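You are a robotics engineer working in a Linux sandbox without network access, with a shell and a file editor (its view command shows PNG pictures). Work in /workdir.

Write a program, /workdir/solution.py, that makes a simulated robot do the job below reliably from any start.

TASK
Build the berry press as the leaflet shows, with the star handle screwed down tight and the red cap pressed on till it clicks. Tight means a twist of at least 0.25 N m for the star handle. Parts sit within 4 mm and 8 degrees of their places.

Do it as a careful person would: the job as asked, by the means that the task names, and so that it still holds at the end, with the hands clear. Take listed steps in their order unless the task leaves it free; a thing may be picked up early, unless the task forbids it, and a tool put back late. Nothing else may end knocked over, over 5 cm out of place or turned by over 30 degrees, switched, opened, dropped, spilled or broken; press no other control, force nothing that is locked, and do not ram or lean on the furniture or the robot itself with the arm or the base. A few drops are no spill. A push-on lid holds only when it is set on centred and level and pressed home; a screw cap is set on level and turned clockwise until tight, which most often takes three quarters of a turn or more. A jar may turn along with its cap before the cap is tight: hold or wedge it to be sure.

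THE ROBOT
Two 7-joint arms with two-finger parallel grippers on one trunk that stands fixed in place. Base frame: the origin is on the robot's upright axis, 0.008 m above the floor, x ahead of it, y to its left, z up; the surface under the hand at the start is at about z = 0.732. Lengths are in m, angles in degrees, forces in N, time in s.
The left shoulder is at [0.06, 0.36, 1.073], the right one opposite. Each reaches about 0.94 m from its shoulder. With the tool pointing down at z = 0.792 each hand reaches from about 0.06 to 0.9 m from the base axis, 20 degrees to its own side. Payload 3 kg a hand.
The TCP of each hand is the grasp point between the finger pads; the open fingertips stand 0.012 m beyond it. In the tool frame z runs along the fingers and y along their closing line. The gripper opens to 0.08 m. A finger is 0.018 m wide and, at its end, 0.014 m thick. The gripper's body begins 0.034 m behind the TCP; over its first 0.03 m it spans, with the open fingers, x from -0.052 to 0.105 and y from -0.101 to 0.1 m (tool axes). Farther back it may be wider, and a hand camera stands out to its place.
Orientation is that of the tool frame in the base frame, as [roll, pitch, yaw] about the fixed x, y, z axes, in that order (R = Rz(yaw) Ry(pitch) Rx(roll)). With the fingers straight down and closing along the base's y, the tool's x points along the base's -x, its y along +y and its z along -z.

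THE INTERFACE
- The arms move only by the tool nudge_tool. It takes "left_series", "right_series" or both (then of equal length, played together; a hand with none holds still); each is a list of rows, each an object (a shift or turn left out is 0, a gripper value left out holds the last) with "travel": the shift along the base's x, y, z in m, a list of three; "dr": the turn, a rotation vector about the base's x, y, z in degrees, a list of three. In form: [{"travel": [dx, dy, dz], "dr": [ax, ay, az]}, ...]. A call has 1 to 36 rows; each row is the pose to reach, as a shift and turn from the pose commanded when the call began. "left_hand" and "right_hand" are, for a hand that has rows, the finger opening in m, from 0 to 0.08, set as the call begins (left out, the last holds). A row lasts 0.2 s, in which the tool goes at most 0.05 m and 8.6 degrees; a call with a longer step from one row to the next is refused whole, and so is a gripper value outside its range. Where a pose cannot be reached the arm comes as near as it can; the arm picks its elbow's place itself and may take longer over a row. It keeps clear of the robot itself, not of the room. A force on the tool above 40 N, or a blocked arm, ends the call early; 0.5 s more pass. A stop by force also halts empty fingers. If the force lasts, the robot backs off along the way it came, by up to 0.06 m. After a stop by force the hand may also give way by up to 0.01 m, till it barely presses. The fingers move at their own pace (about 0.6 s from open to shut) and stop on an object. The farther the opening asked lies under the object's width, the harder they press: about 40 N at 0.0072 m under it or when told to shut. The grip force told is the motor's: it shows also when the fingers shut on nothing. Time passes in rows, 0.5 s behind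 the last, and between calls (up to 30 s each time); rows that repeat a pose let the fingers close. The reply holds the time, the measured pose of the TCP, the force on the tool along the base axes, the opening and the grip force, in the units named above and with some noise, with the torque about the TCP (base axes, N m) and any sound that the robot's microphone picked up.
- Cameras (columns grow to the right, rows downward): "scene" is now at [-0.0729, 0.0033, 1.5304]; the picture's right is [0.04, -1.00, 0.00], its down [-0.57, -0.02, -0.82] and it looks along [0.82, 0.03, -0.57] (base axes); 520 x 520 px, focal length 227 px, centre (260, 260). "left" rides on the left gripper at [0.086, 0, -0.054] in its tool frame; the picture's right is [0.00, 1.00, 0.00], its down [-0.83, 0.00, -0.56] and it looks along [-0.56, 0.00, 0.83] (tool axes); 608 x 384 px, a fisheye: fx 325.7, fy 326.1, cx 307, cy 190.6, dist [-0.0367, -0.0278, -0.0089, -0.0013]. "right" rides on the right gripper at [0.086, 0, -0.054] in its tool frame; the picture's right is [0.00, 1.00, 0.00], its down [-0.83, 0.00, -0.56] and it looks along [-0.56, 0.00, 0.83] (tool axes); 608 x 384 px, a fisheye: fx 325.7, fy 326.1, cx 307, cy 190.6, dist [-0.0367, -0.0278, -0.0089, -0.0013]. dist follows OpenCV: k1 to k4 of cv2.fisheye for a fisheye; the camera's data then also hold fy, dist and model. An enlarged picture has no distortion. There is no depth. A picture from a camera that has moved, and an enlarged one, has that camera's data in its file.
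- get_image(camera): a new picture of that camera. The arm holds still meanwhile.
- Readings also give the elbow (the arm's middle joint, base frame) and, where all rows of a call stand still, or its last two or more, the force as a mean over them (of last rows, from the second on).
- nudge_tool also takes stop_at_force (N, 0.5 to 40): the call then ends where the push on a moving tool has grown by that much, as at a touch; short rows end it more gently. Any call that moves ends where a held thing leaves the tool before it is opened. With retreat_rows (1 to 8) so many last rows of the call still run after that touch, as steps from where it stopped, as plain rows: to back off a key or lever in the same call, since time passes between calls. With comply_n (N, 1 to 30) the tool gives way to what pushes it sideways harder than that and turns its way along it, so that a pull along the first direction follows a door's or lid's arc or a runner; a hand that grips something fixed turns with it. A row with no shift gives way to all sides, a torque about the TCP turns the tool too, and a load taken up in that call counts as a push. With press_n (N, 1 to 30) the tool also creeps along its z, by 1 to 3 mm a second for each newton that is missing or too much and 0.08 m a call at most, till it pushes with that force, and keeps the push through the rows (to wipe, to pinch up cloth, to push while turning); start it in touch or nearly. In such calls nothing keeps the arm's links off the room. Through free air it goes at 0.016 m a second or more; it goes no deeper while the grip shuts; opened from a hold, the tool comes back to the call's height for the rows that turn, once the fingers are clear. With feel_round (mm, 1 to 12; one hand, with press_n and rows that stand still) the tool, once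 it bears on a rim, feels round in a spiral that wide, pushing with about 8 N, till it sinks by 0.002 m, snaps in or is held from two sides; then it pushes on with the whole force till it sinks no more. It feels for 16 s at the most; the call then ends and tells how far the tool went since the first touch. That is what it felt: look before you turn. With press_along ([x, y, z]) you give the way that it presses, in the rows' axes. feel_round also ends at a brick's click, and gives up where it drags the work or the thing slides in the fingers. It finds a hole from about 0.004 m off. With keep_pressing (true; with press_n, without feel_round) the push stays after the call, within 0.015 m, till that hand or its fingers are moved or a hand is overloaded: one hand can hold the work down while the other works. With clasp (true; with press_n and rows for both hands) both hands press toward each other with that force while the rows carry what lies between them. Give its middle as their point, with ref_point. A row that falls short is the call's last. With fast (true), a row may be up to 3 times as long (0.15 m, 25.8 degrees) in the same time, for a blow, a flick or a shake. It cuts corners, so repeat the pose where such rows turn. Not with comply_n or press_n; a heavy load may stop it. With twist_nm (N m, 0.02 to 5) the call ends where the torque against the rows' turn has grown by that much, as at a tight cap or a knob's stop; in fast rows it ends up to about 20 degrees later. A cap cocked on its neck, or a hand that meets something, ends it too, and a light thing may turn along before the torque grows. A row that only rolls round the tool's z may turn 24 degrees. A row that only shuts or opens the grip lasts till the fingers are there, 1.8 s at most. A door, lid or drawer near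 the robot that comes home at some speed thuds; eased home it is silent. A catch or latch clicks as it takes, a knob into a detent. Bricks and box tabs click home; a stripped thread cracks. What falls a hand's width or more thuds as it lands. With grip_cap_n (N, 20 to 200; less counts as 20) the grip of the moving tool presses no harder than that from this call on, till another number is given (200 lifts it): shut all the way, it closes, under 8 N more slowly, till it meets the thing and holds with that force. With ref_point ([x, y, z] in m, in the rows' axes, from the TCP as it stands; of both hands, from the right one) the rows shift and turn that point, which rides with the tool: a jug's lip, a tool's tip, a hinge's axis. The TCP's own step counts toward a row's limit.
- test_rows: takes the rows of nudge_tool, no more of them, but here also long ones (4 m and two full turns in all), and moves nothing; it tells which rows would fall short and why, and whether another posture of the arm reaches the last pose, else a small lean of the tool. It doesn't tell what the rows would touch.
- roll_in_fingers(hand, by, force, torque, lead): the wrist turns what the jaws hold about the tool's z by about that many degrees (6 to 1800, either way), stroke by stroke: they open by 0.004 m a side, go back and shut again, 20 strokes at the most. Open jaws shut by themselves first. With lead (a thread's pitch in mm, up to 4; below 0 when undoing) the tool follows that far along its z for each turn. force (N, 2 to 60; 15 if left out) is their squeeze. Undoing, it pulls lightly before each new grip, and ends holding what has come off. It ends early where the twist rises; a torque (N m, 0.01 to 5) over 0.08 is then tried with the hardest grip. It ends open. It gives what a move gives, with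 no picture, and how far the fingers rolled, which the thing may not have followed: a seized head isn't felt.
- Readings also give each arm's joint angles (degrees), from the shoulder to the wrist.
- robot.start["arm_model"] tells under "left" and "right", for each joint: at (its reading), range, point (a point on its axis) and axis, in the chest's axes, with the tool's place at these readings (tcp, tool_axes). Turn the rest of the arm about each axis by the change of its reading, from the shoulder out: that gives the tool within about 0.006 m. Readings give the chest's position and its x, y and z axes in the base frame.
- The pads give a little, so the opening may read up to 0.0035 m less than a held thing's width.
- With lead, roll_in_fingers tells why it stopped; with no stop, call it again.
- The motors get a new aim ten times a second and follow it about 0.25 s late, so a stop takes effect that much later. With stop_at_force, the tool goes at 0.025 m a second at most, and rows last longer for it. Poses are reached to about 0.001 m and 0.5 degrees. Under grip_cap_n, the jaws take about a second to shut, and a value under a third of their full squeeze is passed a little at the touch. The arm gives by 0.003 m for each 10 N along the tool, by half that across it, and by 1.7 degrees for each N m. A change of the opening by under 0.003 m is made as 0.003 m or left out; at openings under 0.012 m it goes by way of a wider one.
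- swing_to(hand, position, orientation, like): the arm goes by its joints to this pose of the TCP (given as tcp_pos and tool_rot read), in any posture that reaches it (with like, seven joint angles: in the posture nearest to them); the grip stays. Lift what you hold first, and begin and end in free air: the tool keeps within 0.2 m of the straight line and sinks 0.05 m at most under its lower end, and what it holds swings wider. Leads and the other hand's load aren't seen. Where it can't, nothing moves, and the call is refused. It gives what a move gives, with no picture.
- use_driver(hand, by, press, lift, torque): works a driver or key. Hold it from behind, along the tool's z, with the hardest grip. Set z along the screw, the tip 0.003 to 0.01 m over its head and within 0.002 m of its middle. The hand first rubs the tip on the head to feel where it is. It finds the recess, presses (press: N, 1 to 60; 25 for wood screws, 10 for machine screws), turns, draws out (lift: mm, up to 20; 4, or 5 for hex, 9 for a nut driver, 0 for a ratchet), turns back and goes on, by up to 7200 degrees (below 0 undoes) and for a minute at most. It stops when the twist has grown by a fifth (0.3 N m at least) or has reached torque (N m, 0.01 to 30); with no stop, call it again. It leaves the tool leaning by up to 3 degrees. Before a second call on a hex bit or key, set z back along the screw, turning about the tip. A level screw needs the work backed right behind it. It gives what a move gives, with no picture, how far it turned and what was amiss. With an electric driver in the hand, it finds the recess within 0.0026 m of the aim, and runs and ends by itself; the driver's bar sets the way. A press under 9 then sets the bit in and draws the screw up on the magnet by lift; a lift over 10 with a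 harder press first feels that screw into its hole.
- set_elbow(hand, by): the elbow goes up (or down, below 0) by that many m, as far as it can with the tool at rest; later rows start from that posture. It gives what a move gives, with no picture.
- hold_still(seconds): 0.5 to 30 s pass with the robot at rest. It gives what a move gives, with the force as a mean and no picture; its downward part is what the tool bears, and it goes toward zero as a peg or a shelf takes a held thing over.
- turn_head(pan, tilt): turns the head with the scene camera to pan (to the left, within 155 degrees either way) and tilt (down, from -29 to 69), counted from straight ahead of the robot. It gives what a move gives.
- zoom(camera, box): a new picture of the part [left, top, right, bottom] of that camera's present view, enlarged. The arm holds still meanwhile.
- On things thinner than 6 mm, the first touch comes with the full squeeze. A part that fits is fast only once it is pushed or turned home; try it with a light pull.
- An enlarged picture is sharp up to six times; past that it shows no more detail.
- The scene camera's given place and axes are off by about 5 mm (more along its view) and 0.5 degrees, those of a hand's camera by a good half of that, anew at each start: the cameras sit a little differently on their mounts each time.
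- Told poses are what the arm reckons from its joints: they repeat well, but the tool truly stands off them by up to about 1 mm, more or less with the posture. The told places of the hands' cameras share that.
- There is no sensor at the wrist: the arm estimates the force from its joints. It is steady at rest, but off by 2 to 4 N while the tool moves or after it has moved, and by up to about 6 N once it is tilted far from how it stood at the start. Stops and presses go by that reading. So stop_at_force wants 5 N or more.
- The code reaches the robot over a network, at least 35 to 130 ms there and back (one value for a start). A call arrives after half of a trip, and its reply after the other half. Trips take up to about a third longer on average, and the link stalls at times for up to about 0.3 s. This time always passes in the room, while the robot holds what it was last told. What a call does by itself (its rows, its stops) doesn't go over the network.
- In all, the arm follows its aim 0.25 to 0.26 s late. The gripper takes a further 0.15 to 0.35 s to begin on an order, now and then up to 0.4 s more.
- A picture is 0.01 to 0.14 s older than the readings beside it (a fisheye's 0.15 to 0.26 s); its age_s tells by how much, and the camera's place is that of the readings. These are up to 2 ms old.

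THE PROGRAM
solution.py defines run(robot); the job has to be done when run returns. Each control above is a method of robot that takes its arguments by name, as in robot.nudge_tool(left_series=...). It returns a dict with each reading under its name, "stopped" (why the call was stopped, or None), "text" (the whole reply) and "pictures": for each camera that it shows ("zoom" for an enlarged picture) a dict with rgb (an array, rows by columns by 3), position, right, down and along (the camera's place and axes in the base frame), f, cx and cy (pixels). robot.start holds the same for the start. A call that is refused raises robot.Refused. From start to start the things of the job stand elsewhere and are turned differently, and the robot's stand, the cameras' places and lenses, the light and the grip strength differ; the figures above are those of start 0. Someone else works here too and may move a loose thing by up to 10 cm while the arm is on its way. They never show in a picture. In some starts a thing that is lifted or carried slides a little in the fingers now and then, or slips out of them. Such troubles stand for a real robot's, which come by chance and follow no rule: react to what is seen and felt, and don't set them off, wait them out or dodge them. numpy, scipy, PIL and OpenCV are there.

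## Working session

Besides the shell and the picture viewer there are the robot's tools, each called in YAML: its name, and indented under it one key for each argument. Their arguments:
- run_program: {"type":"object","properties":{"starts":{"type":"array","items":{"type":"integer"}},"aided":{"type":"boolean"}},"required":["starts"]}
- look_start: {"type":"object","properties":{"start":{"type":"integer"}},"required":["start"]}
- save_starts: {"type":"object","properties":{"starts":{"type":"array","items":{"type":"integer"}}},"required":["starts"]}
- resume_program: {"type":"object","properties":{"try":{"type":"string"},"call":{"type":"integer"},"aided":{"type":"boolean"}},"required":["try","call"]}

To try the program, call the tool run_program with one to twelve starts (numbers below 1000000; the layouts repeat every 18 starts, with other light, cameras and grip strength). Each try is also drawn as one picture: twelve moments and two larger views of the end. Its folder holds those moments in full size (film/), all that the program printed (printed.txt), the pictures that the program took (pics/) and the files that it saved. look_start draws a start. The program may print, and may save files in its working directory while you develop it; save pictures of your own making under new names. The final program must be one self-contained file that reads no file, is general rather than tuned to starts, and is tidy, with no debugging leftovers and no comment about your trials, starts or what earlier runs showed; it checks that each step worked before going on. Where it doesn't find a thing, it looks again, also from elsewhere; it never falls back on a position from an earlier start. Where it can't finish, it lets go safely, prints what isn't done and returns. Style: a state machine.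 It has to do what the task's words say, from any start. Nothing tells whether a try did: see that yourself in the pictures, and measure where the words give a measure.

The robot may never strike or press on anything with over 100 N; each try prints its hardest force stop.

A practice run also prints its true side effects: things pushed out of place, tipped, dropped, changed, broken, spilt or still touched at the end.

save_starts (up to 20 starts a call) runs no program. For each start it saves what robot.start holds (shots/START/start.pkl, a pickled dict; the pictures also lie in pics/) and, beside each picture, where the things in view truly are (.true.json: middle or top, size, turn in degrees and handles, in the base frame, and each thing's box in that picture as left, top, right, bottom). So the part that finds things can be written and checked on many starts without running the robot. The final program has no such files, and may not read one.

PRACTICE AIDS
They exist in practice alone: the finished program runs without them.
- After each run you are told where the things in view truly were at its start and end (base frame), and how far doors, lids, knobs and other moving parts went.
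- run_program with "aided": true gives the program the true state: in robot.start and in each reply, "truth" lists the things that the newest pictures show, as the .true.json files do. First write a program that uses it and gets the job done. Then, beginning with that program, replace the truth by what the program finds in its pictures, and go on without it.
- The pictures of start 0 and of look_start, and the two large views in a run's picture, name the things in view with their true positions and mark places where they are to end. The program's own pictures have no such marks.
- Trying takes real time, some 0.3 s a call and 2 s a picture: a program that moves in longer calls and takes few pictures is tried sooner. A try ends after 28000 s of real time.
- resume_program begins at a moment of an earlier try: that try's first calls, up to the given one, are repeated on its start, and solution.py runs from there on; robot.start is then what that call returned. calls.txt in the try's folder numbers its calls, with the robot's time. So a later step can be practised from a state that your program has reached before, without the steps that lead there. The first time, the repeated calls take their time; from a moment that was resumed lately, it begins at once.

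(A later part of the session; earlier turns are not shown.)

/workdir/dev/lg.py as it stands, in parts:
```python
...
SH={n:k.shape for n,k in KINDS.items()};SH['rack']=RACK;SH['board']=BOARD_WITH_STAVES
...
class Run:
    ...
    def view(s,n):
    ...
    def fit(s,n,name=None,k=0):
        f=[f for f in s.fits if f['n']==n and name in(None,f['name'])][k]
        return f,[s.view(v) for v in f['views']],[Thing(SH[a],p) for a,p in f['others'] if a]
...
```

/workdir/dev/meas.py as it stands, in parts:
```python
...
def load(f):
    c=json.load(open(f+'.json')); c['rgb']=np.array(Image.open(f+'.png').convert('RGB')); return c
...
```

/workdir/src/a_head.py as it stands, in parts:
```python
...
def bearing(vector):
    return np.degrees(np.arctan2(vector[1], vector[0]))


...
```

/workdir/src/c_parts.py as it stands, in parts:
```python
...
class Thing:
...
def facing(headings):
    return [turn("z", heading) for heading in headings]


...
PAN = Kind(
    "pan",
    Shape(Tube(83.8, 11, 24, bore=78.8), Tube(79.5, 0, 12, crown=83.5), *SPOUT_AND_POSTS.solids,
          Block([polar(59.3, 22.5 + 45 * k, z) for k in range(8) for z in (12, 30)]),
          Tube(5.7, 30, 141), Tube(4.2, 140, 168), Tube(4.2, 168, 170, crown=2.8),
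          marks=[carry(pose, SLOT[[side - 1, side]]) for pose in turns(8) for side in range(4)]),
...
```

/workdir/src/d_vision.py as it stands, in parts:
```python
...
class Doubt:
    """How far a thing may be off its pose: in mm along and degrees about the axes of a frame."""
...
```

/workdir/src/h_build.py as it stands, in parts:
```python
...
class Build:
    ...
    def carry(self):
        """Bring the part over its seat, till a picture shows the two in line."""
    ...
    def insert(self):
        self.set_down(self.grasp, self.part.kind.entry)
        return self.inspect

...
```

```bash
cd /workdir; cat dev/debug.py dev/drops.py; cat q.sh p.sh ed.py; cat dev/lg.py dev/mkres.py dev/x1.py dev/dry.py dev/ch.py; ls -d runs/* | tail -12
```

```text
# ---- development only
import pickle,time,traceback
np.set_printoptions(suppress=True,linewidth=200,precision=1)
_B=None;_log=[];_truth=[]
_NAMES={'pan':'pan','stave':'stave','hoop':'hoop','pressing plate':'plate','spacer':'block','washer':'washer','star handle':'handle','red cap':'cap'}
def _t(): return _B.link.readings['time_s']
_call=Link.call;_n=[0]
def _dcall(s,c,**a):
    r=_call(s,c,**a);_n[0]+=1
    ex=[x for x in r['text'].split('\n') if not x.startswith(('left_','right_','chest','head','time_s')) and 'joints allow' not in x and 'every row' not in x]
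    if c in('zoom','get_image'):
        if r.get('truth'):
            if c=='get_image': _truth[:]=r['truth']
        S=_B.scene;h=a['camera']
        A={x.side:x for x in _B.arms}.get(h)
        p=dict(next(iter(r['pictures'].values())));del p['rgb']
        _log.append(dict(n=_n[0],state=_st[0],cam=h,pic=p,truth=r.get('truth'),tool=A and A.pose,opening=A and A.opening,load=A and A.load and A.load.pose,mount=(A or S).mount.pose,
            leaflet=np.unique(np.vstack(S.bench.shape.solids[2].lines),axis=0)*1000,pan=S.pan.pose,bench=S.bench.pose,parts=[p.pose for p in S.parts],part=_B.part and S.parts.index(_B.part)))
    elif ex or r['stopped'] or c in('swing_to','set_elbow'):
        h=_B.arm.side
        print('   ',_t(),'#',_n[0],c,[x.split('; the commanded')[0][:150] for x in ex],r.get(h+'_tcp_pos'),r.get(h+'_contact_force'),r.get(h+'_width'))
    return r
Link.call=_dcall
_vinit=View.__init__;_fits=[]
def _dv(s,*a):
    _vinit(s,*a);s.n=_n[0]
View.__init__=_dv
_SH={id(k.shape):k.name for k in(PAN,STAVE,HOOP,PLATE,SPACER,WASHER,HANDLE,CAP)};_SH[id(RACK)]='rack';_SH[id(BOARD_WITH_STAVES)]='board'
_fit=fit
def fit(doubt,views,others):
    q=_fit(doubt,views,others);t=doubt.thing
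    _fits.append(dict(n=_n[0],state=_st[0],name=_SH.get(id(t.shape)),views=[v.n for v in views],start=doubt.start,frame=doubt.frame,spread=doubt.spread,pose=t.pose,q=q,others=[(_SH.get(id(o.shape)),o.pose) for o in others if o is not t]))
    k=[k for k in(PAN,STAVE,HOOP,PLATE,SPACER,WASHER,HANDLE,CAP) if k.shape is t.shape]
    if k and views[0].hand is not None and _st[0]!='calibrate' and (_st[0]!='find' or q>.55):
        n=_NAMES[k[0].name];c=carry(t.pose,[0,-.012,.085]) if n=='pan' else t.place
        T=[x for x in _truth if x['name'].split()[-1]==n];d=change(doubt.start,t.pose);F=doubt.frame[:3,:3]
        s=f"      #{_n[0]} fit {n} v{len(views)} q{q:.2f} moved {d[0]@F*1000} {np.degrees(d[1]@F)} tilt {angle(t.pose[:3,2],UP):.0f}"
        if T:
            x=min(T,key=lambda x:norm(c-x['centre']));s+=f"/{x['tilt']} err {(c-x['centre'])*1000}"
        print(s)
    return q
_st=['']
def _wrap(name):
    f=getattr(Build,name)
    def g(s):
        _st[0]=name
        print(_t(),'#',_n[0],name.upper(),s.part.kind.name if s.part else '',s.arm.side[0],np.degrees(s.arm.joints).round().astype(int),'w',s.arm.opening,'cpu',round(time.process_time()),
              f'cost {s.grasp.cost:.2f} lift {s.grasp.lift*1000:.0f} hold {s.part.kind.holds.index(s.hold) if s.hold in s.part.kind.holds else -1}' if name in('pick','insert') else '')
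        return f(s)
    g.__name__=name;setattr(Build,name,g)
for _k in 'survey calibrate arrange find approach pick carry insert inspect screw press finish recover give_up park settle'.split():
    if hasattr(Build,_k): _wrap(_k)
_mis=Build.check_seat
def _desc():
    P=[t for t in _truth if 'pan' in t['name']]
    if not P: return ''
    P=P[0];pan=shift(*P['centre'])@turn('z',P['yaw'])@shift(0,.012,-.085);o=[];h=''
    for t in _truth:
        q=within(pan,t['centre'])*1000
        if norm(q[:2])>60 or t is P or 'board' in t['name']: continue
        if 'stave' in t['name']:
            b=round(bearing(q)/45)*45;o.append((b%360,f"{t['tilt']*np.sign(within(turn('z',b),q)[0]-46):.0f}"))
        else: h+=f"{t['name'].split()[-1]} d{norm(q[:2]):.0f}@{bearing(q)%360:.0f} z{q[2]:.0f} t{t['tilt']} "
    return h+'| '+' '.join(x[1] for x in sorted(o))
def _dmis(s,*a):
    r=_mis(s,*a);print('      misfit',np.array(r)*[1000,1000,1],_desc());return r
Build.check_seat=_dmis
def run(robot):
    global _B
    _B=Build(robot)
    try: _B.run()
    except Exception: print(traceback.format_exc())
    pickle.dump(_log,open('log.pkl','wb'));pickle.dump(_fits,open('fits.pkl','wb'))
    print(' '*2500)


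# ---- fault injection for practice
_follow=Arm.follow;_dropped=set();_rng=[None]
def _dfollow(s,poses,opening=None,**o):
    if _rng[0] is None: _rng[0]=np.random.default_rng(int(abs(s.link.robot.start['left_tcp_pos'][0])*1e4))
    p=_B.part
    if s.load and _st[0]=='carry' and norm(change(s.pose,poses[-1])[0])>.06 and p not in _dropped:
        _dropped.add(p)
        if _rng[0].random()<(_PS if p.kind is STAVE else _PO):
            k=int(_rng[0].uniform(0,.85)*(len(poses)-3))
            if k: _follow(s,poses[:k])
            _follow(s,poses[k:k+3],s.opening+.008);print('DROP',p.kind.name,k,len(poses),s.pose[:3,3]*1000)
            _follow(s,[s.pose]*5,0)
            return {'stopped':'injected'}
    return _follow(s,poses,opening,**o)
Arm.follow=_dfollow
#!/bin/sh
# short log
grep -E '^[a-z_]+: |Not done|Traceback|DROP|PICK|PARK|misfit|force on the tool [^c]|Error' runs/$1/printed.txt | grep -v 'injected' | sed -E 's/\[[-0-9 ]*\] w [0-9.]* cpu [0-9]*//; s/^[0-9.]* //; s/; the commanded.*//; s/ +misfit (\[[^]]*\]).*/  OK \1/; s/stopped in row [0-9]* .[a-z]* hand.: //' | cut -c1-${2:-130} | uniq -c | sed 's/^ *1 //;s/^ *//'
#!/bin/sh
# p.sh run [from] [lines]
sed 's/ *$//' runs/$1/printed.txt | tail -n +${2:-1} | head -${3:-400} | cut -c1-${4:-230}
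import glob
def sub(old,new,n=1):
    fs=[f for f in sorted(glob.glob('/workdir/src/*.py'))+['/workdir/dev/debug.py'] if old in open(f).read()]
    assert len(fs)==1,(fs,old[:80])
    s=open(fs[0]).read();assert n==0 or s.count(old)==n,(s.count(old),old[:80])
    open(fs[0],'w').write(s.replace(old,new))
def between(a,b,new):
    fs=[f for f in sorted(glob.glob('/workdir/src/*.py')) if a in open(f).read()];assert len(fs)==1,(fs,a)
    s=open(fs[0]).read();i=s.index(a);j=s.index(b,i+1) if b else len(s)
    open(fs[0],'w').write(s[:i]+new+s[j:])
import pickle,glob,time,sys,os
os.environ['OMP_NUM_THREADS']=os.environ['OPENBLAS_NUM_THREADS']='1'
from PIL import Image
for f in sorted(glob.glob('/workdir/src/[a-h]_*.py')): exec(compile(open(f).read(),f,'exec'))
np.set_printoptions(suppress=True,linewidth=200,precision=2)
KINDS={k.name:k for k in(PAN,STAVE,HOOP,PLATE,SPACER,WASHER,HANDLE,CAP)}
SH={n:k.shape for n,k in KINDS.items()};SH['rack']=RACK;SH['board']=BOARD_WITH_STAVES
ORDER=[STAVE]*8+[HOOP,PLATE,SPACER,WASHER,HANDLE,CAP]
class Run:
    def __init__(s,d):
        d='/workdir/runs/'+d;s.d=d;log=pickle.load(open(d+'/log.pkl','rb'))
        fs=sorted((f for f in glob.glob(d+'/pics/*.png') if '/000_' not in f),key=lambda f:int(f.split('/')[-1].split('_')[0]))
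        if len(fs)!=len(log): print('pics',len(fs),len(log))
        for l,f in zip(log,fs): l['file']=f
        s.log={l['n']:l for l in log}
        s.fits=pickle.load(open(d+'/fits.pkl','rb')) if os.path.exists(d+'/fits.pkl') else []
    def pic(s,n): l=s.log[n];return dict(l['pic'],rgb=np.array(Image.open(l['file']).convert('RGB')))
    def view(s,n):
        l=s.log[n];m=Thing(None,l['mount'])
        if l['cam']=='scene':
            T=[]
            while 'zoom' in s.log[n]['file']: T.insert(0,s.pic(n));n-=1
            rows={}
            for t in T: rows.setdefault(round(t['cy']),[]).append(t['rgb'])
            return View(dict(T[0],rgb=np.vstack([np.hstack(r) for r in rows.values()])),m)
        return View(s.pic(n),m,Thing(hand_shape(round(l['opening']/MM)),l['tool']))
    def things(s,n):
        l=s.log[n]
        return [Thing(sh,p) for sh,p in [(RACK,l['bench']),(PAN.shape,l['pan'])]+[(k.shape,p) for k,p in zip(ORDER,l['parts'])] if p is not None]
    def fit(s,n,name=None,k=0):
        f=[f for f in s.fits if f['n']==n and name in(None,f['name'])][k]
        return f,[s.view(v) for v in f['views']],[Thing(SH[a],p) for a,p in f['others'] if a]
    def doubt(s,f):
        d=Doubt(Thing(SH[f['name']],f['start']),1,1,f['frame']);d.spread=f['spread'];return d
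def overlay(v,things,others=(),size=380,crop=True,marks=True):
    P=np.vstack([v.project(t.skin) for t in things]);c=(P.min(0)+P.max(0))/2;h=np.ptp(P,axis=0).max()*.6+6
    if not crop: c=v.corner/2;h=v.corner.max()/2
    k=size/(2*h);M=np.array([[k,0,size/2-k*c[0]],[0,k,size/2-k*c[1]]])
    im=cv2.warpAffine(v.rgb,M,(size,size),flags=cv2.INTER_CUBIC)
    for u in (v.spots*k+M[:,2]).round().astype(int):
        if marks and 0<=u[0]<size and 0<=u[1]<size: im[u[1],u[0]]=(0,255,255)
    for t in things:
        e=v.edges(t,others)
        if not len(e) or not marks: continue
        for u in v.project(carry(t.pose,e[:,:3])): cv2.circle(im,tuple((u*k+M[:,2]).round().astype(int).tolist()),1,(255,0,0),-1)
        for u in v.project(v.misses(e,t.pose,.0005)[0]): cv2.circle(im,tuple((u*k+M[:,2]).round().astype(int).tolist()),1,(0,0,255),-1)
    return im if v.hand is None else im[::-1,::-1].copy()
def sheet(ims,cols,out='/workdir/a.png'):
    ims=list(ims)
    while len(ims)%cols: ims.append(ims[0]*0)
    Image.fromarray(np.vstack([np.hstack(ims[i:i+cols]) for i in range(0,len(ims),cols)])).save(out)
def err(a,b):
    t,r=change(b,a);return np.r_[t*1000,np.degrees(r)].round(1)
if __name__=='__main__':
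    ims=[]
    for a in sys.argv[1:]:
        if '_start' in a: R=Run(a);continue
        n,_,name=a.partition(':');f,V,O=R.fit(int(n),next((k for k in SH if name and name in k),None))
        ims+=[overlay(v,[Thing(SH[f['name']],f['pose'])],O) for v in V]
    sheet(ims,min(len(ims),4))
"""mkres.py RUN CALL script.py : solution.py = src + debug + state at that call + script (defines go(B))"""
import sys,pickle,glob,base64
run,call,script=sys.argv[1],int(sys.argv[2]),sys.argv[3]
log=[l for l in pickle.load(open(f'/workdir/runs/{run}/log.pkl','rb')) if l['n']<=call]
st=dict(log[-1]);st['mounts']={l['cam']:l['mount'] for l in log};st.pop('truth');st.pop('pic')
st['mounts']={**log[0].get('mounts',{}),**st['mounts']}
s=''.join(open(f).read() for f in sorted(glob.glob('/workdir/src/[a-h]_*.py')))+open('/workdir/dev/debug.py').read()
s+=f'''
import base64
_S=pickle.loads(base64.b64decode({base64.b64encode(pickle.dumps(st))!r}))
def show(B,tag='',names=('stave','hoop')):
    B.arm.view();o=[]
    for t in sorted(_truth,key=lambda t:(t['name'],bearing(within(B.scene.pan.pose,t['centre'])))):
        if t['name'].split()[-1] in names:
            q=within(B.scene.pan.pose,t['centre'])*1000
            o.append(f"{{bearing(q):.0f}}:{{norm(q[:2]):.1f}}/{{t['tilt']}}" if 'stave' in t['name'] else f"{{t['name'].split()[-1]}} {{bearing(q):.0f}}:{{norm(q[:2]):.1f}} z{{q[2]:.0f}} t{{t['tilt']}} y{{t['yaw']}} |")
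    print(_n[0],tag,' '.join(o),'F',B.arm.reading('contact_force'),'w',B.arm.opening)
def run(robot):
    global _B
    robot.start.setdefault('arm_model',None)
    B=_B=Build(robot);S=B.scene;_n[0]={call}
    S.pan.pose=_S['pan'];S.bench.pose=S.rack.pose=_S['bench'];S.mount.pose=_S['mounts']['scene']
    if _S.get('leaflet') is not None: S.bench.shape=Shape(BOARD,TABLE,Block(_S['leaflet']))
    for a in B.arms:
        a.mount.pose=_S['mounts'][a.side]
        if a.side==_S['cam']: B.arm=a
    for p,q in zip(S.parts,_S['parts']):
        p.pose=q
        if q is not None:
            seat=min(p.kind.seats,key=lambda s:norm(carry(S.pan.pose,s[:3,3])-p.place))
            if norm((carry(S.pan.pose,seat[:3,3])-p.place)[:2])<.012: p.seat,p.mounted,p.done=seat,True,True
    if _S['part'] is not None: B.part=S.parts[_S['part']]
    if _S['load'] is not None:
        B.arm.load=Thing(B.part.shape,_S['load']);B.hold=Hold(inv(_S['load']),B.part.kind.holds[0].width,0)
    B.fallback=B.find
    try: go(B)
    except Exception: print(traceback.format_exc())
    if _log: _log[0]['mounts']=_S['mounts']
    pickle.dump(_log,open('log.pkl','wb'));pickle.dump(_fits,open('fits.pkl','wb'))
    print(' '*2500)
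def states(B,state,until=()):
    B.survey=state
    for u in until: setattr(B,u,lambda:None)
    B.run()
'''+open(script).read()
open('/workdir/solution.py','w').write(s)
def go(B):
    call=B.link.call
    def c2(c,**a):
        if c=='nudge_tool' and 'left_series' in a and 'right_series' in a:
            P={x:x.pose for x in B.arms};k=7 if len(a['left_series'])==35 else 11
            print([(round(bearing(within(B.scene.pan.pose,x.pose[:3,3]))),round(angle(x.pose[:3,2],-UP))) for x in B.arms])
            T={x:[P[x]]+[nudged(P[x],r['travel'],np.radians(r['dr'])) for r in a[x.side+'_series']] for x in B.arms}
            for i in range(0,len(a['left_series']),k):
                r=call(c,**{x.side+'_series':[dict(travel=change(T[x][i],t)[0].tolist(),dr=np.degrees(change(T[x][i],t)[1]).tolist()) for t in T[x][i+1:i+k+1]] for x in B.arms})
                B.arm.view();print('  stage',i//k,_desc(),*[x.reading('contact_force') for x in B.arms])
            return r
        return call(c,**a)
    B.link.call=c2;B.TRIES=1;B.give_up=None
    B.let_go();B.arm.view();print(_desc())
    states(B,B.inspect,['approach'])
import pickle,glob,json,sys,time
for f in sorted(glob.glob('/workdir/src/[a-h]_*.py')): exec(compile(open(f).read(),f,'exec'))
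np.set_printoptions(suppress=True,linewidth=200,precision=2)
class R: pass
def make(s):
    r=R();r.start=pickle.load(open(f'/workdir/shots/{s}/start.pkl','rb'));B=Build(r);S=B.scene
    tr=json.load(open(f'/workdir/shots/{s}/pics/000_scene.true.json'))['things'];T={t['name'].split()[-1]:t for t in tr}
    z0=T['pan']['foot_top_z'][0];S.pan.pose=shift(*T['pan']['centre'][:2],z0)@turn('z',T['pan']['yaw'])@shift(0,.012)
    c=np.mean([t['centre'] for t in tr if 'stave' in t['name']],0)
    S.bench.pose=S.rack.pose=P=shift(c[0],c[1],z0)@turn('z',(T['stave']['yaw']%180)-90)@shift(0,-.223)
    for p,h in zip(S.parts,HOLDERS): p.pose=P@h
    for p,n in zip(S.parts[8:],'hoop plate block washer handle cap'.split()):
        if n not in T: continue
        t=T[n];q=within(P,t['centre']);k=np.argmin(abs(abs(q[:2])-[.128,.39]));o=P[:3,k]*np.sign(q[k])
        p.pose=nudged(shift(*t['centre'])@turn('z',t['yaw']),spin=np.cross(UP,o)*np.radians(t['tilt']))
    S.bench.shape=Shape(BOARD,TABLE,Block(LEAFLET_CORNERS*[1.03,1.04,1.03]+[260,-260,-9]))
    def use(a): B.arm=a
    B.use=use
    return B,S
if __name__=='__main__':
  for s in sys.argv[1:]:
    B,S=make(s);t0=time.time();st=B.best_stand();d=change(S.pan.pose,st)
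    o=f'{s:>3} {B.hardship([S.pan.pose,st])} {(d[0][:2]*1000).round()} {np.degrees(d[1][2]):.0f} {time.time()-t0:.0f}s |';S.pan.pose=st
    while B.next_part()==B.approach:
        p=B.part
        try:
            B.plan(p);put=B.put_stance(B.arm,p,B.hold)
            if not put: o+=' PARK';raise Trouble()
            p.seat=min(p.kind.seats,key=lambda s:norm((S.pan.pose@s-put.tool@inv(B.hold.tool))[:3,3]))
            o+=f' {B.arm.side[0]}{p.kind.holds.index(B.hold)}:{B.grasp.cost:.1f}/{put.cost-60*(put.lift-p.kind.proud-MM):.1f}/{put.lift*1000:.0f}'
        except Trouble as e: o+=' FAIL';p.seat=S.free_seats(p)[0]
        p.pose=S.pan.pose@p.seat;p.mounted=p.done=True
        if p.kind in(HOOP,CAP):
            try: o+=' clasp '+str([round(float(x.cost),1) for x in B.clasp_stances(S.pan.pose@HOOP.seats[0],S.first(HOOP)).values()])
            except Trouble: o+=' NOCLASP'
    print(o,round(time.time()-t0),flush=True)
import sys;sys.path.insert(0,'dev')
from lg import *
class Rb: pass
def state(R,n):
    r=Rb();r.start=pickle.load(open('/workdir/shots/0/start.pkl','rb'));B=Build(r);S=B.scene;l=R.log[n]
    S.pan.pose=l['pan'];S.bench.pose=S.rack.pose=l['bench'];S.bench.shape=Shape(BOARD,TABLE,Block(l['leaflet']))
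    for p,q in zip(S.parts,l['parts']):
        p.pose=q;p.last_seen=shift()
        if q is not None and S.is_on(p): p.mounted=p.done=True;p.seat=S.nearest_seat(p)
    return B,S
def tell(B,p):
    t=time.time();c=B.choose(p)
    if not c: return f'NONE {time.time()-t:.0f}s'
    arm,h,g=c;goal=[bool(B.put_stance(arm,p,h))]+[bool(B.park_stance(s,arm,p,h)) for s in B.scene.stands(p.kind)]
    return f"{arm.side[0]} cost {h.cost:.2f}+{g.cost:.2f} w{h.width*1000:.0f} lean {angle(h.tool[:3,2],-UP):.0f} toollean {angle(g.tool[:3,2],-UP):.0f} lift {g.lift*1000:.0f} goal {goal.index(True)} {time.time()-t:.0f}s"
if __name__=='__main__':
    for r in sys.argv[1:]:
        R=Run(r);F=[f for f in R.fits if f['state']=='find' and len(f['views'])==2]
        for n in F[0]['n'],F[-1]['n']:
            f=max((f for f in F if f['n']==n),key=lambda f:f['q']);B,S=state(R,n);p=S.parts[R.log[n]['part']];p.pose=f['pose'];print(r,n,tell(B,p))
runs/040_start209
runs/040_start210
runs/040_start211
runs/040_start226
runs/041_start206
runs/042_start206
runs/043_start205
runs/043_start210
runs/043_start22
runs/043_start226
runs/043_start29
runs/043_start46
```

```bash
cd /workdir; for r in 043_start22 043_start29 043_start205; do echo == $r; grep -n -A14 'ARRANGE' runs/$r/printed.txt | sed 's/ *$//' | cut -c1-220 | head -40; done; python dev/dry.py 22 29 47 7 43 4 56 25 2>&1 | cut -c1-260
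```

```text
== 043_start22
4:66.9 # 66 ARRANGE  l [  6 -31 -25 147 -15  63  -9] w 0.0802 cpu 23
5-      #70 fit pan v1 q0.96 moved [-0.1  0.1  0.1] [ 0.  -0.   0.1] tilt 0/0 err [-0.2  0.2 -0.6]
6-      #82 fit pan v2 q0.66 moved [ 6.3 -1.7  0. ] [ 0.   0.  -1.2] tilt 0/0 err [-1.6 -3.5 -0.6]
7-117.4 # 82 APPROACH stave l [ 45  13 -19 118 -72  15 -90] w 0.0798 cpu 27
8-      #85 fit stave v1 q0.93 moved [-2.2  0.9  0.5] [0.3 0.2 0.3] tilt 0/0 err [ 0.  -0.3 -0.1]
9-      #88 fit stave v2 q0.67 moved [ 0.   0.2 -0.1] [ 0.3  0.1 -0.2] tilt 1/0 err [ 0.  -0.1 -0.1]
10-126.2 # 88 PICK stave l [  38   41  -21  106  -33    0 -125] w 0.0372 cpu 29 cost 0.65 lift 0 hold 0
11-135.0 # 92 CARRY stave l [  38   43  -22  105  -34   -1 -123] w 0.0091 cpu 29
12-      #93 fit stave v1 q0.91 moved [ 0.1  0.4 -0.1] [-0.   0.1  0.1] tilt 1/1 err [-0.1 -0.3  0.2]
13-      #93 fit stave v1 q0.92 moved [0.5 0.3 0. ] [-0.1  0.6  0.3] tilt 1/1 err [ 0.3 -0.3  0.4]
14-      #93 fit stave v1 q0.89 moved [ 3.7 -0.9  0.8] [1.2 4.3 1.6] tilt 5/1 err [3.3 0.8 1.7]
15-      #96 fit stave v1 q0.87 moved [ 0.3 -0.1 -0.3] [0.  0.1 0. ] tilt 0/0 err [-0.1  0.6  0.1]
16-      #96 fit stave v1 q0.91 moved [ 1.  -0.1 -0.6] [0.  0.6 0.1] tilt 0/0 err [0.3 0.6 0.8]
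17-      #96 fit stave v1 q0.91 moved [ 1.  -0.3 -0.6] [0.  0.6 0.3] tilt 0/0 err [0.3 0.7 0.8]
18-      #96 fit pan v1 q0.74 moved [0.4 1.2 0.1] [-0. -0. -0.] tilt 0/0 err [-1.2 -2.4 -0.4]
== 043_start29
4:65.7 # 52 ARRANGE  l [  0 -30 -20 147 -11  62 -12] w 0.0799 cpu 21
5-      #56 fit pan v1 q0.93 moved [-0.4  0.6  0. ] [-0.  -0.  -0.2] tilt 0/0 err [-0.4  0.7 -0.5]
6-    103.7 # 60 nudge_tool ['stopped in row 25 (left hand): the held thing left the tool'] [0.7658, 0.02, 0.8405] [2.0, 0.7, 0.0] 0.0
7-      #68 fit pan v2 q0.90 moved [26.8 -4.   0. ] [ 0.   0.  -0.6] tilt 0/0 err [ 0.  -0.  -0.5]
8-arrange: the pan is still out of reach
9-112.8 # 68 RECOVER  l [  31   16  -14  115  -64    4 -108] w 0.0799 cpu 24
10-116.5 # 70 SURVEY  l [  28   14  -11  116  -57    6 -115] w 0.0799 cpu 24
11-    120.0 # 71 nudge_tool ['left hand out of reach, approached as far as the arm can: row 10 (row 10: joint 2, 7 at its end (1 is at the shoulder); short by 0.011 m and 4.0 degre'] [0.5861, 0.261, 1.0703] [0.1, 0.2, 1
12-121.2 # 81 CALIBRATE  l [ -81   99  108  136  -88   72 -209] w 0.0799 cpu 27
13-    126.3 # 82 set_elbow ['left hand out of reach, approached as far as the arm can: row 1'] [0.5858, 0.2609, 1.0701] [0.7, -1.0, 0.6] 0.0799
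14-    144.1 # 90 set_elbow [] [0.7382, 0.1101, 0.9422] [0.0, 0.7, 0.2] 0.0799
15:190.0 # 124 ARRANGE  l [-17 -29  -4 148  -2  61 -20] w 0.0799 cpu 39
16-      #127 fit pan v1 q0.95 moved [-0.1  0.3  0.1] [ 0.  -0.  -0.1] tilt 0/0 err [-0.1 -0.  -1.2]
17-      #139 fit pan v2 q0.85 moved [4.8 1.4 0. ] [ 0.   0.  -1.4] tilt 0/0 err [ 0.7 -0.2 -1.1]
18-231.7 # 139 APPROACH stave l [ 16  11  18 117 -70  43 -76] w 0.0799 cpu 43
19-      #142 fit stave v1 q0.93 moved [-5.   0.8  1.1] [ 0.1 -0.4  0.4] tilt 0/0 err [-0.1  0.3 -0.2]
20-      #145 fit stave v2 q0.91 moved [-0.1  0.7  0.6] [0.4 0.5 0. ] tilt 1/0 err [-0.2  1.   0.4]
21-240.1 # 145 PICK stave l [   8   48    4   86  -54   14 -118] w 0.0375 cpu 44 cost 0.72 lift 0 hold 0
22-248.9 # 149 CARRY stave l [   8   50    4   85  -54   14 -118] w 0.009 cpu 44
23-      #150 fit stave v1 q0.92 moved [ 0.  -0.2  0.3] [-0.   0.1  0.1] tilt 1/0 err [-0.1  0.9  0. ]
24-      #150 fit stave v1 q0.91 moved [-0.2 -0.3  0.7] [-0.   0.4  0.3] tilt 1/0 err [-0.   1.  -0.5]
25-      #150 fit stave v1 q0.91 moved [-0.2 -0.3  0.7] [-0.2  0.4  0.5] tilt 1/0 err [-0.   1.  -0.4]
26-      #153 fit stave v1 q0.93 moved [-0.4 -0.1 -0.2] [-0.1 -0.1  0. ] tilt 0/0 err [ 0.1 -0.1  0.3]
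27-      #153 fit stave v1 q0.93 moved [ 0.2 -0.1  0.1] [-0.2  0.9  0.2] tilt 1/0 err [0.8 0.  0.5]
28-      #153 fit stave v1 q0.93 moved [-0.6 -0.1 -0.2] [-0.5 -0.1  0.4] tilt 0/0 err [-0.  -0.1  0.3]
29-      #153 fit pan v1 q0.95 moved [-0.3  0.6  0.2] [-0.  -0.  -0.2] tilt 0/0 err [ 0.5  0.4 -1. ]
== 043_start205
5:72.2 # 57 ARRANGE  l [-18 -29  -3 147  -2  61 -20] w 0.08 cpu 21
6-      #60 fit pan v1 q0.89 moved [-0.2  0.1  0.1] [-0.  -0.  -0.2] tilt 0/0 err [-0.7  0.6 -0.7]
7-      #72 fit pan v2 q0.82 moved [ 0.9  0.2 -0. ] [ 0.   0.  -6.6] tilt 0/0 err [-0.7 -0.4 -0.7]
8-118.6 # 72 APPROACH stave l [ 10  10  19 118 -69  42 -77] w 0.08 cpu 25
9-      #75 fit stave v1 q0.92 moved [-1.3  0.5  1.3] [ 0.4 -0.1 -0.1] tilt 0/0 err [-0.6  1.2  0.5]
10-      #78 fit stave v2 q0.77 moved [-0.1 -0.4 -0.2] [-0.4  0.3  0. ] tilt 0/0 err [-0.6  0.8  0.3]
11-128.0 # 78 PICK stave l [  -3   47   15   89  -38   17 -148] w 0.0368 cpu 26 cost 0.55 lift 0 hold 4
12-137.2 # 82 CARRY stave l [  -3   49   15   88  -39   16 -148] w 0.009 cpu 26
13-      #83 fit stave v1 q0.91 moved [0.2 0.1 0.2] [-0.1 -0.   0. ] tilt 0/0 err [0.7 0.8 0.9]
14-      #83 fit stave v1 q0.92 moved [0.3 0.1 0. ] [-0.1 -0.1  0. ] tilt 0/0 err [0.8 0.8 1.1]
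15-      #83 fit stave v1 q0.92 moved [0.3 0.2 0. ] [-0.2 -0.1 -0. ] tilt 0/0 err [0.8 0.7 1.1]
16-      #86 fit stave v1 q0.95 moved [-0.1  0.1 -0.1] [-0.1 -0.  -0. ] tilt 0/0 err [0.6 0.3 1. ]
17-      #86 fit stave v1 q0.95 moved [-0.1  0.2 -0.1] [-0.2 -0.  -0.1] tilt 0/0 err [0.5 0.2 1. ]
18-      #86 fit stave v1 q0.95 moved [-0.1  0.2 -0.1] [-0.2 -0.  -0.3] tilt 0/0 err [0.5 0.2 1. ]
19-      #86 fit pan v1 q0.88 moved [0.5 0.7 0.1] [-0.   0.  -0.6] tilt 0/0 err [-0.2  0.5 -0.6]
 22 [ inf 1.15] [-82.  36.] 0 1s | l0:1.1/1.1/1 l4:0.8/1.8/6 l4:0.9/1.5/1 l4:1.0/1.0/1 l4:1.0/1.3/1 l4:0.8/1.1/6 l0:1.3/2.2/1 r4:1.5/1.5/6 r4:1.0/1.1/32 clasp [0.9, 0.8] r0:0.8/1.2/34 r0:0.6/1.1/5 r4:0.2/0.7/10 r3:0.3/0.7/9 21
 29 [inf 1.6] [-111.   24.] 0 1s | l0:1.0/1.0/1 l4:0.9/2.2/1 l4:0.9/1.7/6 l4:0.8/1.1/1 l4:0.9/1.3/1 l4:0.8/1.0/1 l0:1.4/1.2/1 l1:2.4/1.7/1 r0:1.3/1.1/32 clasp [0.8, 0.9] r0:1.3/1.3/34 r0:0.8/1.2/5 r4:1.3/1.2/8 r2:0.5/0.7/9 20
 47 [ inf 1.59] [-111.   24.] 0 1s | l0:1.0/1.0/1 l4:0.9/2.3/1 l4:0.9/1.6/6 l4:0.8/1.0/1 l4:0.9/1.2/1 l0:1.2/1.0/1 l0:1.4/1.2/1 l1:2.5/1.8/1 r0:1.3/1.1/32 clasp [0.8, 0.9] r0:1.3/1.3/34 r0:0.7/1.2/5 r4:1.3/1.2/8 r2:0.5/0.7/9 l4:3.7/0.8/3 clasp [0.9, 0.8] 22
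  7 [ inf 1.25] [-82.  32.] 0 1s | l4:0.9/0.9/1 l4:0.9/1.4/6 l4:1.0/2.2/1 l0:0.9/1.1/1 l0:0.9/1.0/1 l4:0.8/0.9/1 r0:1.1/0.9/1 l0:1.0/1.3/1 r4:0.7/0.9/32 clasp [0.7, 0.8] r0:0.7/1.0/34 r0:0.5/1.0/5 r0:0.5/1.0/1 r3:0.5/0.5/9 l3:0.2/0.6/3 clasp [0.8, 0.7] 28
 43 [ inf 1.24] [-82.  32.] 0 1s | l4:0.9/0.9/1 l4:0.8/1.4/6 l4:1.0/2.2/1 l4:0.8/1.2/1 l0:0.9/1.0/1 l4:0.8/0.9/1 r0:1.1/0.9/1 l0:0.9/1.3/1 r4:0.7/0.9/32 clasp [0.7, 0.8] r0:0.7/1.0/34 r0:0.5/1.0/5 r0:0.5/0.9/1 r0:0.5/0.7/9 l3:0.2/0.6/3 clasp [0.8, 0.7] 28
  4 [ inf 0.82] [-53.  25.] 0 1s | l0:1.1/1.1/1 l4:1.0/1.3/6 l4:1.0/1.5/1 l4:0.9/1.0/1 l4:1.2/1.0/6 l4:0.9/1.1/6 l0:1.4/1.7/1 l0:1.4/1.7/1 r0:1.1/1.2/32 clasp [1.1, 0.9] r0:0.8/1.4/34 r0:0.7/1.3/5 r0:0.7/1.2/1 r2:0.6/1.0/9 l3:0.7/0.7/3 clasp [0.9, 1.1] 19
 56 [ inf 0.83] [-73.  15.] 0 1s | l4:0.9/0.9/1 l4:0.9/1.2/6 l4:0.9/1.1/1 l4:1.0/0.9/1 l4:1.1/0.9/1 l4:0.9/1.2/6 l0:1.6/1.8/1 l0:1.6/1.6/1 r4:0.9/1.0/32 clasp [0.8, 0.8] r0:0.9/1.1/34 r0:0.4/1.1/5 r0:0.7/1.1/1 r3:0.5/0.4/9 l3:0.7/0.5/3 clasp [0.8, 0.8] 24
 25 [ inf 0.73] [-44.  18.] 0 1s | l4:1.0/0.9/1 l4:1.1/1.2/6 l0:1.4/1.4/1 l4:1.2/1.3/1 l4:0.9/0.9/1 l4:1.2/1.9/1 l4:1.0/1.2/1 l0:1.6/1.4/1 r4:1.0/1.3/32 clasp [0.9, 0.9] r0:0.9/1.4/34 r0:0.7/1.3/5 r0:0.6/1.2/1 r0:0.6/1.0/9 l3:0.2/0.6/3 clasp [0.9, 0.9] 21
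```

```bash
cd /workdir; export OMP_NUM_THREADS=1 OPENBLAS_NUM_THREADS=1; cat > dev/tp.py <<'E'
import sys;sys.path.insert(0,'dev')
from lg import *
for r in sys.argv[1:]:
    R=Run(r);F=[f for f in R.fits if f['name']=='pan' and f['state'] not in('survey','calibrate')]
    print(r,len(F),np.percentile([f['q'] for f in F],[0,10,50,90]).round(2))
    for f in [f for f in F if f['q']<.8][:7]:
        try: V=[R.view(v) for v in f['views']]
        except Exception as e: print(e);continue
        O=[Thing(SH[a],p) for a,p in f['others'] if a]
        T=[t for n in f['views'] for t in (R.log[n]['truth'] or []) if 'pan' in t['name']]
        t0=time.time();tr=[Thing(PAN.shape,f['start']@t) for t in facing((-30,-15,0,15,30))]
        q=[fit(Doubt(t,(10,10,.5),(.01,.01,6)),V,O) for t in tr];b=tr[np.argmax(q)]
        e=lambda p:np.r_[(carry(p,[0,-.012,.085])-T[0]['centre'])[:2]*1000,(bearing(p[:3,0])-T[0]['yaw']+180)%360-180].round(1) if T else ''
        print('  ',f['n'],f['state'],len(V),f"{f['q']:.2f}",e(f['pose']),np.round(q,2),e(b.pose),f'{time.time()-t0:.1f}s')
E
python dev/tp.py 043_start22 043_start29 043_start46 043_start210 043_start226 040_start209 040_start211
```

```text
043_start22 10 [0.65 0.66 0.72 0.77]
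   82 arrange 2 0.66 [-1.6 -3.5 14.5] [0.86 0.86 0.85 0.77 0.78] [-0.7 -0.3  0.2] 4.6s
   96 carry 1 0.74 [-1.2 -2.4 14.5] [0.88 0.88 0.88 0.74 0.75] [-0.6  0.6  0.1] 2.2s
   105 carry 1 0.75 [-1.2 -2.5 14.5] [0.88 0.87 0.74 0.71 0.76] [-0.6  0.3  0.2] 2.3s
   114 carry 1 0.73 [-1.2 -2.6 14.5] [0.75 0.87 0.88 0.72 0.76] [-0.5  0.1  0.5] 2.3s
   129 carry 1 0.74 [-1.1 -2.6 14.4] [0.89 0.89 0.9  0.73 0.77] [-0.5  0.   0.6] 2.4s
   139 carry 1 0.65 [-1.1 -2.9 14.4] [0.73 0.93 0.93 0.71 0.79] [-0.4 -0.2  0.4] 2.4s
   166 find 1 0.71 [-1.8 -3.4 14.4] [0.89 0.89 0.89 0.75 0.77] [-1.4 -0.5  0.6] 1.5s
043_start29 46 [0.75 0.79 0.87 0.93]
   412 find 1 0.79 [-0.   0.   0.3] [0.66 0.78 0.8  0.78 0.67] [-0.1  0.   0.3] 1.4s
   446 find 1 0.79 [-0.   0.1  0.3] [0.67 0.77 0.79 0.76 0.66] [-0.   0.2  0.4] 1.5s
   479 find 1 0.79 [-0.1  0.   0.3] [0.68 0.77 0.79 0.75 0.65] [-0.1  0.   0.4] 1.5s
   515 find 1 0.79 [-0.1  0.   0.3] [0.63 0.77 0.79 0.75 0.66] [-0.1  0.   0.3] 1.5s
   610 carry 1 0.76 [ 0.2 -0.7  0.2] [0.73 0.74 0.75 0.76 0.75] [-3.1 -1.4 16. ] 1.9s
   639 settle 2 0.79 [-0.  -0.4  0.4] [0.67 0.69 0.8  0.78 0.65] [-0.  -0.4  0.4] 3.2s
   681 inspect 2 0.78 [ 0.2 -0.6  0.4] [0.72 0.71 0.77 0.74 0.72] [ 0.2 -0.6  0.6] 3.9s
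043_start46 1 [0.91 0.91 0.91 0.91]
043_start210 19 [0.83 0.83 0.85 0.9 ]
043_start226 199 [0.38 0.58 0.81 0.85]
   151 carry 1 0.74 [-0.9  0.3  0.4] [0.66 0.73 0.74 0.74 0.58] [-0.8  0.3  0.7] 2.0s
   161 inspect 2 0.79 [-0.8  0.1  0.4] [0.69 0.8  0.79 0.79 0.66] [-0.8  0.1  0.2] 4.0s
   203 carry 1 0.72 [-0.8  0.2  0.5] [0.59 0.58 0.73 0.55 0.57] [-0.8  0.2  0.5] 1.9s
   213 inspect 2 0.78 [-0.9  0.2  0.4] [0.66 0.78 0.78 0.77 0.59] [-1.   0.2  0.2] 4.0s
   239 inspect 2 0.78 [-0.7  0.4  0.4] [0.7  0.71 0.78 0.79 0.7 ] [-0.6  0.5  0.7] 3.8s
   265 inspect 2 0.76 [-0.7 -0.2  0.3] [0.68 0.7  0.75 0.75 0.66] [-0.6 -0.2  0.4] 4.0s
   555 arrange 2 0.62 [-0.9  0.3  0.6] [0.52 0.64 0.62 0.62 0.52] [-1.1  0.3 -0.5] 3.8s
040_start209 35 [0.66 0.77 0.84 0.88]
   66 arrange 2 0.78 [-0.9 -0.4  0.4] [0.68 0.78 0.78 0.77 0.67] [-0.9 -0.4  0.4] 3.9s
   202 carry 1 0.76 [ 0.  -0.2  0.4] [0.67 0.76 0.76 0.76 0.65] [ 0.  -0.2  0.4] 2.1s
   372 inspect 2 0.66 [0.6 0.2 0.5] [0.64 0.64 0.68 0.6  0.58] [0.6 0.2 0.5] 3.8s
   389 settle 2 0.72 [ 0.2 -0.3  0.5] [0.61 0.6  0.72 0.62 0.61] [ 0.2 -0.4  0.6] 3.1s
   414 inspect 2 0.70 [-0.3  0.2  0.7] [0.63 0.61 0.7  0.55 0.54] [-0.3  0.1  0.8] 3.8s
040_start211 43 [0.74 0.79 0.86 0.91]
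   281 carry 1 0.78 [-0.   0.9  0.3] [0.53 0.79 0.78 0.77 0.61] [-0.1  1.   0.1] 1.4s
   291 inspect 2 0.74 [-0.1  1.1  0.4] [0.6  0.74 0.72 0.72 0.59] [-0.1  1.1  0.1] 3.0s
   357 carry 1 0.78 [0.3 0.7 0.2] [0.72 0.69 0.8  0.79 0.67] [ 0.3  0.9 -0.8] 1.9s
   385 settle 2 0.79 [0.3 0.1 0.3] [0.63 0.62 0.79 0.77 0.64] [0.3 0.1 0.4] 3.3s
   525 screw 2 0.75 [0.2 0.5 0. ] [0.64 0.73 0.75 0.74 0.66] [0.2 0.4 0.1] 3.8s
   569 press 2 0.80 [0.3 1.  0.5] [0.73 0.79 0.8  0.78 0.65] [0.3 1.  0.5] 3.8s
```

```bash
cd /workdir; grep -v ' fit ' runs/043_start205/printed.txt | sed 's/ *$//' | tail -48 | head -34 | cut -c1-330
```

```text
    730.7 # 396 test_rows ['left hand would fall short: row 1, 9, 10, 11, 12, 13, 14, 15, 16, 17 (row 1: joint 5, 6 at its end (1 is at the shoulder); short by 0.014 m and 1.0 de'] None None None
    730.7 # 397 test_rows ['left hand would fall short: row 1, 7, 8, 9, 10, 11, 12, 13, 14, 15, 16, 17 (row 1: joint 5, 6 at its end (1 is at the shoulder); short by 0.014 m and '] None None None
    730.7 # 398 test_rows ['left hand would fall short: row 1, 2, 10, 11, 12, 13, 14, 15, 16, 17, 18, 19, 20 (row 1: joint 5, 6 at its end (1 is at the shoulder); short by 0.014 '] None None None
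    730.7 # 399 test_rows ['left hand would fall short: row 1, 2, 3, 8, 9, 10, 11, 12, 13, 14, 15, 16, 17, 18, 19, 20 (row 1: joint 5, 6 at its end (1 is at the shoulder); short '] None None None
    732.7 # 400 nudge_tool ['left hand out of reach, approached as far as the arm can: row 1 (row 1: joint 5, 6 at its end (1 is at the shoulder); short by 0.009 m and 1.0 degrees'] [0.7332, 0.2699, 1.0863] [-2.0, -0.4, -2.0] 0.009
park: swing_to was refused: it found no way there; nothing moved
732.7 # 400 RECOVER stave l [  23   27  -23   80 -164  -33   -8] w 0.009 cpu 223
734.1 # 401 CARRY stave l [  23   27  -23   80 -164  -33   -8] w 0.009 cpu 223
    734.1 # 403 test_rows ['left hand would fall short: row 8, 9, 10, 11, 12 (row 8: joint 6 at its end (1 is at the shoulder); short by 0.01 m and 5.0 degrees; another posture o'] None None None
    734.1 # 404 test_rows ['left hand would fall short: row 7, 8, 9, 10, 11, 12 (row 7: joint 6 at its end (1 is at the shoulder); short by 0.019 m and 6.0 degrees; another postu'] None None None
    734.1 # 405 test_rows ['left hand would fall short: row 1, 8, 9, 10, 11, 12, 13 (row 1: joint 5, 6 at its end (1 is at the shoulder); short by 0.024 m and 0.0 degrees; anothe'] None None None
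    734.1 # 406 test_rows ['left hand would fall short: row 1, 7, 8, 9, 10, 11, 12, 13 (row 1: joint 5, 6 at its end (1 is at the shoulder); short by 0.024 m and 0.0 degrees; ano'] None None None
    734.1 # 407 test_rows ['left hand would fall short: row 1, 2, 10, 11, 12, 13, 14, 15, 16 (row 1: joint 5, 6 at its end (1 is at the shoulder); short by 0.024 m and 0.0 degree'] None None None
    734.1 # 408 test_rows ['left hand would fall short: row 1, 2, 3, 8, 9, 10, 11, 12, 13, 14, 15, 16 (row 1: joint 5, 6 at its end (1 is at the shoulder); short by 0.024 m and 0'] None None None
    736.4 # 409 nudge_tool ['left hand out of reach, approached as far as the arm can: row 1 (row 1: joint 5, 6 at its end (1 is at the shoulder); short by 0.024 m and 0.0 degrees'] [0.7335, 0.2702, 1.0885] [-1.2, -0.6, -1.5] 0.009
carry: swing_to was refused: it found no way there; nothing moved
736.4 # 409 RECOVER stave l [  23   27  -23   80 -164  -33   -8] w 0.009 cpu 224
737.8 # 410 CARRY stave l [  23   27  -23   80 -164  -33   -8] w 0.009 cpu 224
    737.8 # 412 test_rows ['left hand would fall short: row 8, 9, 10, 11, 12 (row 8: joint 6 at its end (1 is at the shoulder); short by 0.01 m and 5.0 degrees; another posture o'] None None None
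    737.8 # 413 test_rows ['left hand would fall short: row 7, 8, 9, 10, 11, 12 (row 7: joint 6 at its end (1 is at the shoulder); short by 0.018 m and 5.0 degrees; another postu'] None None None
    737.8 # 414 test_rows ['left hand would fall short: row 1, 8, 9, 10, 11, 12, 13 (row 1: joint 5, 6 at its end (1 is at the shoulder); short by 0.024 m and 0.0 degrees; anothe'] None None None
    737.8 # 415 test_rows ['left hand would fall short: row 1, 7, 8, 9, 10, 11, 12, 13 (row 1: joint 5, 6 at its end (1 is at the shoulder); short by 0.024 m and 0.0 degrees; ano'] None None None
    737.8 # 416 test_rows ['left hand would fall short: row 1, 2, 10, 11, 12, 13, 14, 15, 16 (row 1: joint 5, 6 at its end (1 is at the shoulder); short by 0.024 m and 0.0 degree'] None None None
    737.8 # 417 test_rows ['left hand would fall short: row 1, 2, 3, 8, 9, 10, 11, 12, 13, 14, 15, 16 (row 1: joint 5, 6 at its end (1 is at the shoulder); short by 0.024 m and 0'] None None None
    740.1 # 418 nudge_tool ['left hand out of reach, approached as far as the arm can: row 1 (row 1: joint 5, 6 at its end (1 is at the shoulder); short by 0.023 m and 0.0 degrees'] [0.7335, 0.2703, 1.0893] [-1.1, 0.6, -1.3] 0.009
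carry: swing_to was refused: it found no way there; nothing moved
740.1 # 418 RECOVER stave l [  23   27  -23   80 -164  -33   -8] w 0.009 cpu 224
741.5 # 419 PARK stave l [  23   27  -23   80 -164  -33   -8] w 0.009 cpu 224
    741.5 # 420 test_rows ['left hand would fall short: row 8, 9, 10, 11, 12, 13, 14, 15, 16 (row 8: joint 6 at its end (1 is at the shoulder); short by 0.008 m and 5.0 degrees; '] None None None
    741.5 # 421 test_rows ['left hand would fall short: row 7, 8, 9, 10, 11, 12, 13, 14, 15, 16 (row 7: joint 5, 6 at its end (1 is at the shoulder); short by 0.018 m and 7.0 deg'] None None None
    741.5 # 422 test_rows ['left hand would fall short: row 1, 9, 10, 11, 12, 13, 14, 15, 16, 17, 18 (row 1: joint 5, 6 at its end (1 is at the shoulder); short by 0.024 m and 0.'] None None None
    741.5 # 423 test_rows ['left hand would fall short: row 1, 7, 8, 9, 10, 11, 12, 13, 14, 15, 16, 17, 18 (row 1: joint 5, 6 at its end (1 is at the shoulder); short by 0.024 m '] None None None
    741.5 # 424 test_rows ['left hand would fall short: row 1, 2, 10, 11, 12, 13, 14, 15, 16, 17, 18, 19, 20 (row 1: joint 5, 6 at its end (1 is at the shoulder); short by 0.024 '] None None None
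    741.5 # 425 test_rows ['left hand would fall short: row 1, 2, 3, 8, 9, 10, 11, 12, 13, 14, 15, 16, 17, 18, 19, 20 (row 1: joint 5, 6 at its end (1 is at the shoulder); short '] None None None
```

```bash
cd /workdir; grep -v ' fit ' runs/043_start205/printed.txt | sed 's/ *$//' | grep -v test_rows | tail -52 | head -22 | cut -c1-300;  grep -v ' fit ' runs/043_start205/printed.txt | grep test_rows | head -3 | cut -c1-260; python - <<'E'
import pickle
s=pickle.load(open('shots/0/start.pkl','rb'));print(s['arm_model']['left']['range'],s['arm_model']['right']['range'])
E
grep -c swing_to runs/0[34]*/printed.txt | grep -v ':0'
```

```text
491.7 # 273 RECOVER stave l [ -20   34   36  105  -65   16 -129] w 0.0 cpu 59
495.2 # 275 FIND stave l [ -25   30   42  105  -57   20 -137] w 0.0061 cpu 59
    513.9 # 293 set_elbow [] [0.747, 0.2542, 0.9339] [0.5, -0.7, 0.1] 0.08
573.2 # 308 APPROACH stave l [ 23  50   9  68 -70  68 -71] w 0.08 cpu 161
617.3 # 315 PICK stave l [ -8  41  22 112   2   4  48] w 0.0579 cpu 171 cost 0.76 lift 0 hold 114
629.4 # 319 CARRY stave l [ -7  45  23 107   3   4  47] w 0.0291 cpu 171
629.4 # 320 PARK stave l [ -7  45  23 107   3   4  47] w 0.0291 cpu 172
park: the stave needs another grip
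641.0 # 325 RECOVER stave l [-45  59  49  96  41  50  57] w 0.0371 cpu 172
644.6 # 327 FIND stave l [-47  53  51  98  43  51  60] w 0.0442 cpu 172
    646.1 # 328 set_elbow [] [0.7473, 0.2778, 0.9286] [0.6, -0.1, -0.2] 0.0442
670.3 # 348 APPROACH stave l [-11  19  13 121 -87   4 -95] w 0.08 cpu 219
706.4 # 354 PICK stave l [  30   44  -38   94 -109  -22  -57] w 0.037 cpu 221 cost 1.11 lift 0 hold 0
715.5 # 358 CARRY stave l [  26   44  -33   96 -105  -20  -62] w 0.009 cpu 221
    719.2 # 366 nudge_tool ['left hand out of reach, approached as far as the arm can: row 7 (row 7: joint 5, 6 at its end (1 is at the shoulder); short by 0.028 m and 1.0 degrees'] [0.7416, 0.2704, 1.0308] [-0.7, 1.4, 0.6] 0.009
carry: swing_to was refused: it found no way there; nothing moved
719.2 # 366 RECOVER stave l [  21   33  -20   78 -163  -33   -8] w 0.009 cpu 221
    720.2 # 367 nudge_tool ['left hand out of reach, approached as far as the arm can: row 1 (row 1: joint 5, 6 at its end (1 is at the shoulder); short by 0.011 m and 1.0 degrees'] [0.7401, 0.2703, 1.0391] [-1.2, 0.4, -1.0] 0.009
720.2 # 367 PARK stave l [  21   32  -21   78 -163  -33   -8] w 0.009 cpu 221
    722.2 # 374 nudge_tool ['left hand out of reach, approached as far as the arm can: row 1 (row 1: joint 5, 6 at its end (1 is at the shoulder); short by 0.014 m and 1.0 degrees'] [0.7393, 0.27, 1.0492] [0.5, 0.3, -0.1] 0.009
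park: swing_to was refused: it found no way there; nothing moved
722.2 # 374 RECOVER stave l [  22   31  -21   78 -164  -33   -8] w 0.009 cpu 222
    5.7 # 14 test_rows ['left hand would fall short: row 16 (row 16: the arm is stretched; short by 0.011 m and 1.0 degrees; another posture of the arm reaches the last pose)'] None None None
    562.4 # 302 test_rows ['left hand would fall short: row 9, 10, 11 (row 9: the arm is stretched; short by 0.01 m and 14.0 degrees; another posture of the arm reaches the last '] None None None
    562.4 # 303 test_rows ['left hand would fall short: row 9, 10, 11, 12 (row 9: the arm is stretched; short by 0.01 m and 14.0 degrees; another posture of the arm reaches the l'] None None None
[[-164.0, 164.0], [-99.0, 99.0], [-164.0, 164.0], [6.0, 174.0], [-164.0, 164.0], [-33.0, 179.0], [-209.0, 119.0]] [[-164.0, 164.0], [-99.0, 99.0], [-164.0, 164.0], [6.0, 174.0], [-164.0, 164.0], [-33.0, 179.0], [-209.0, 119.0]]
runs/033_start118/printed.txt:2
runs/035_start108/printed.txt:1
runs/038_start192/printed.txt:1
runs/043_start205/printed.txt:9
runs/043_start226/printed.txt:3
```

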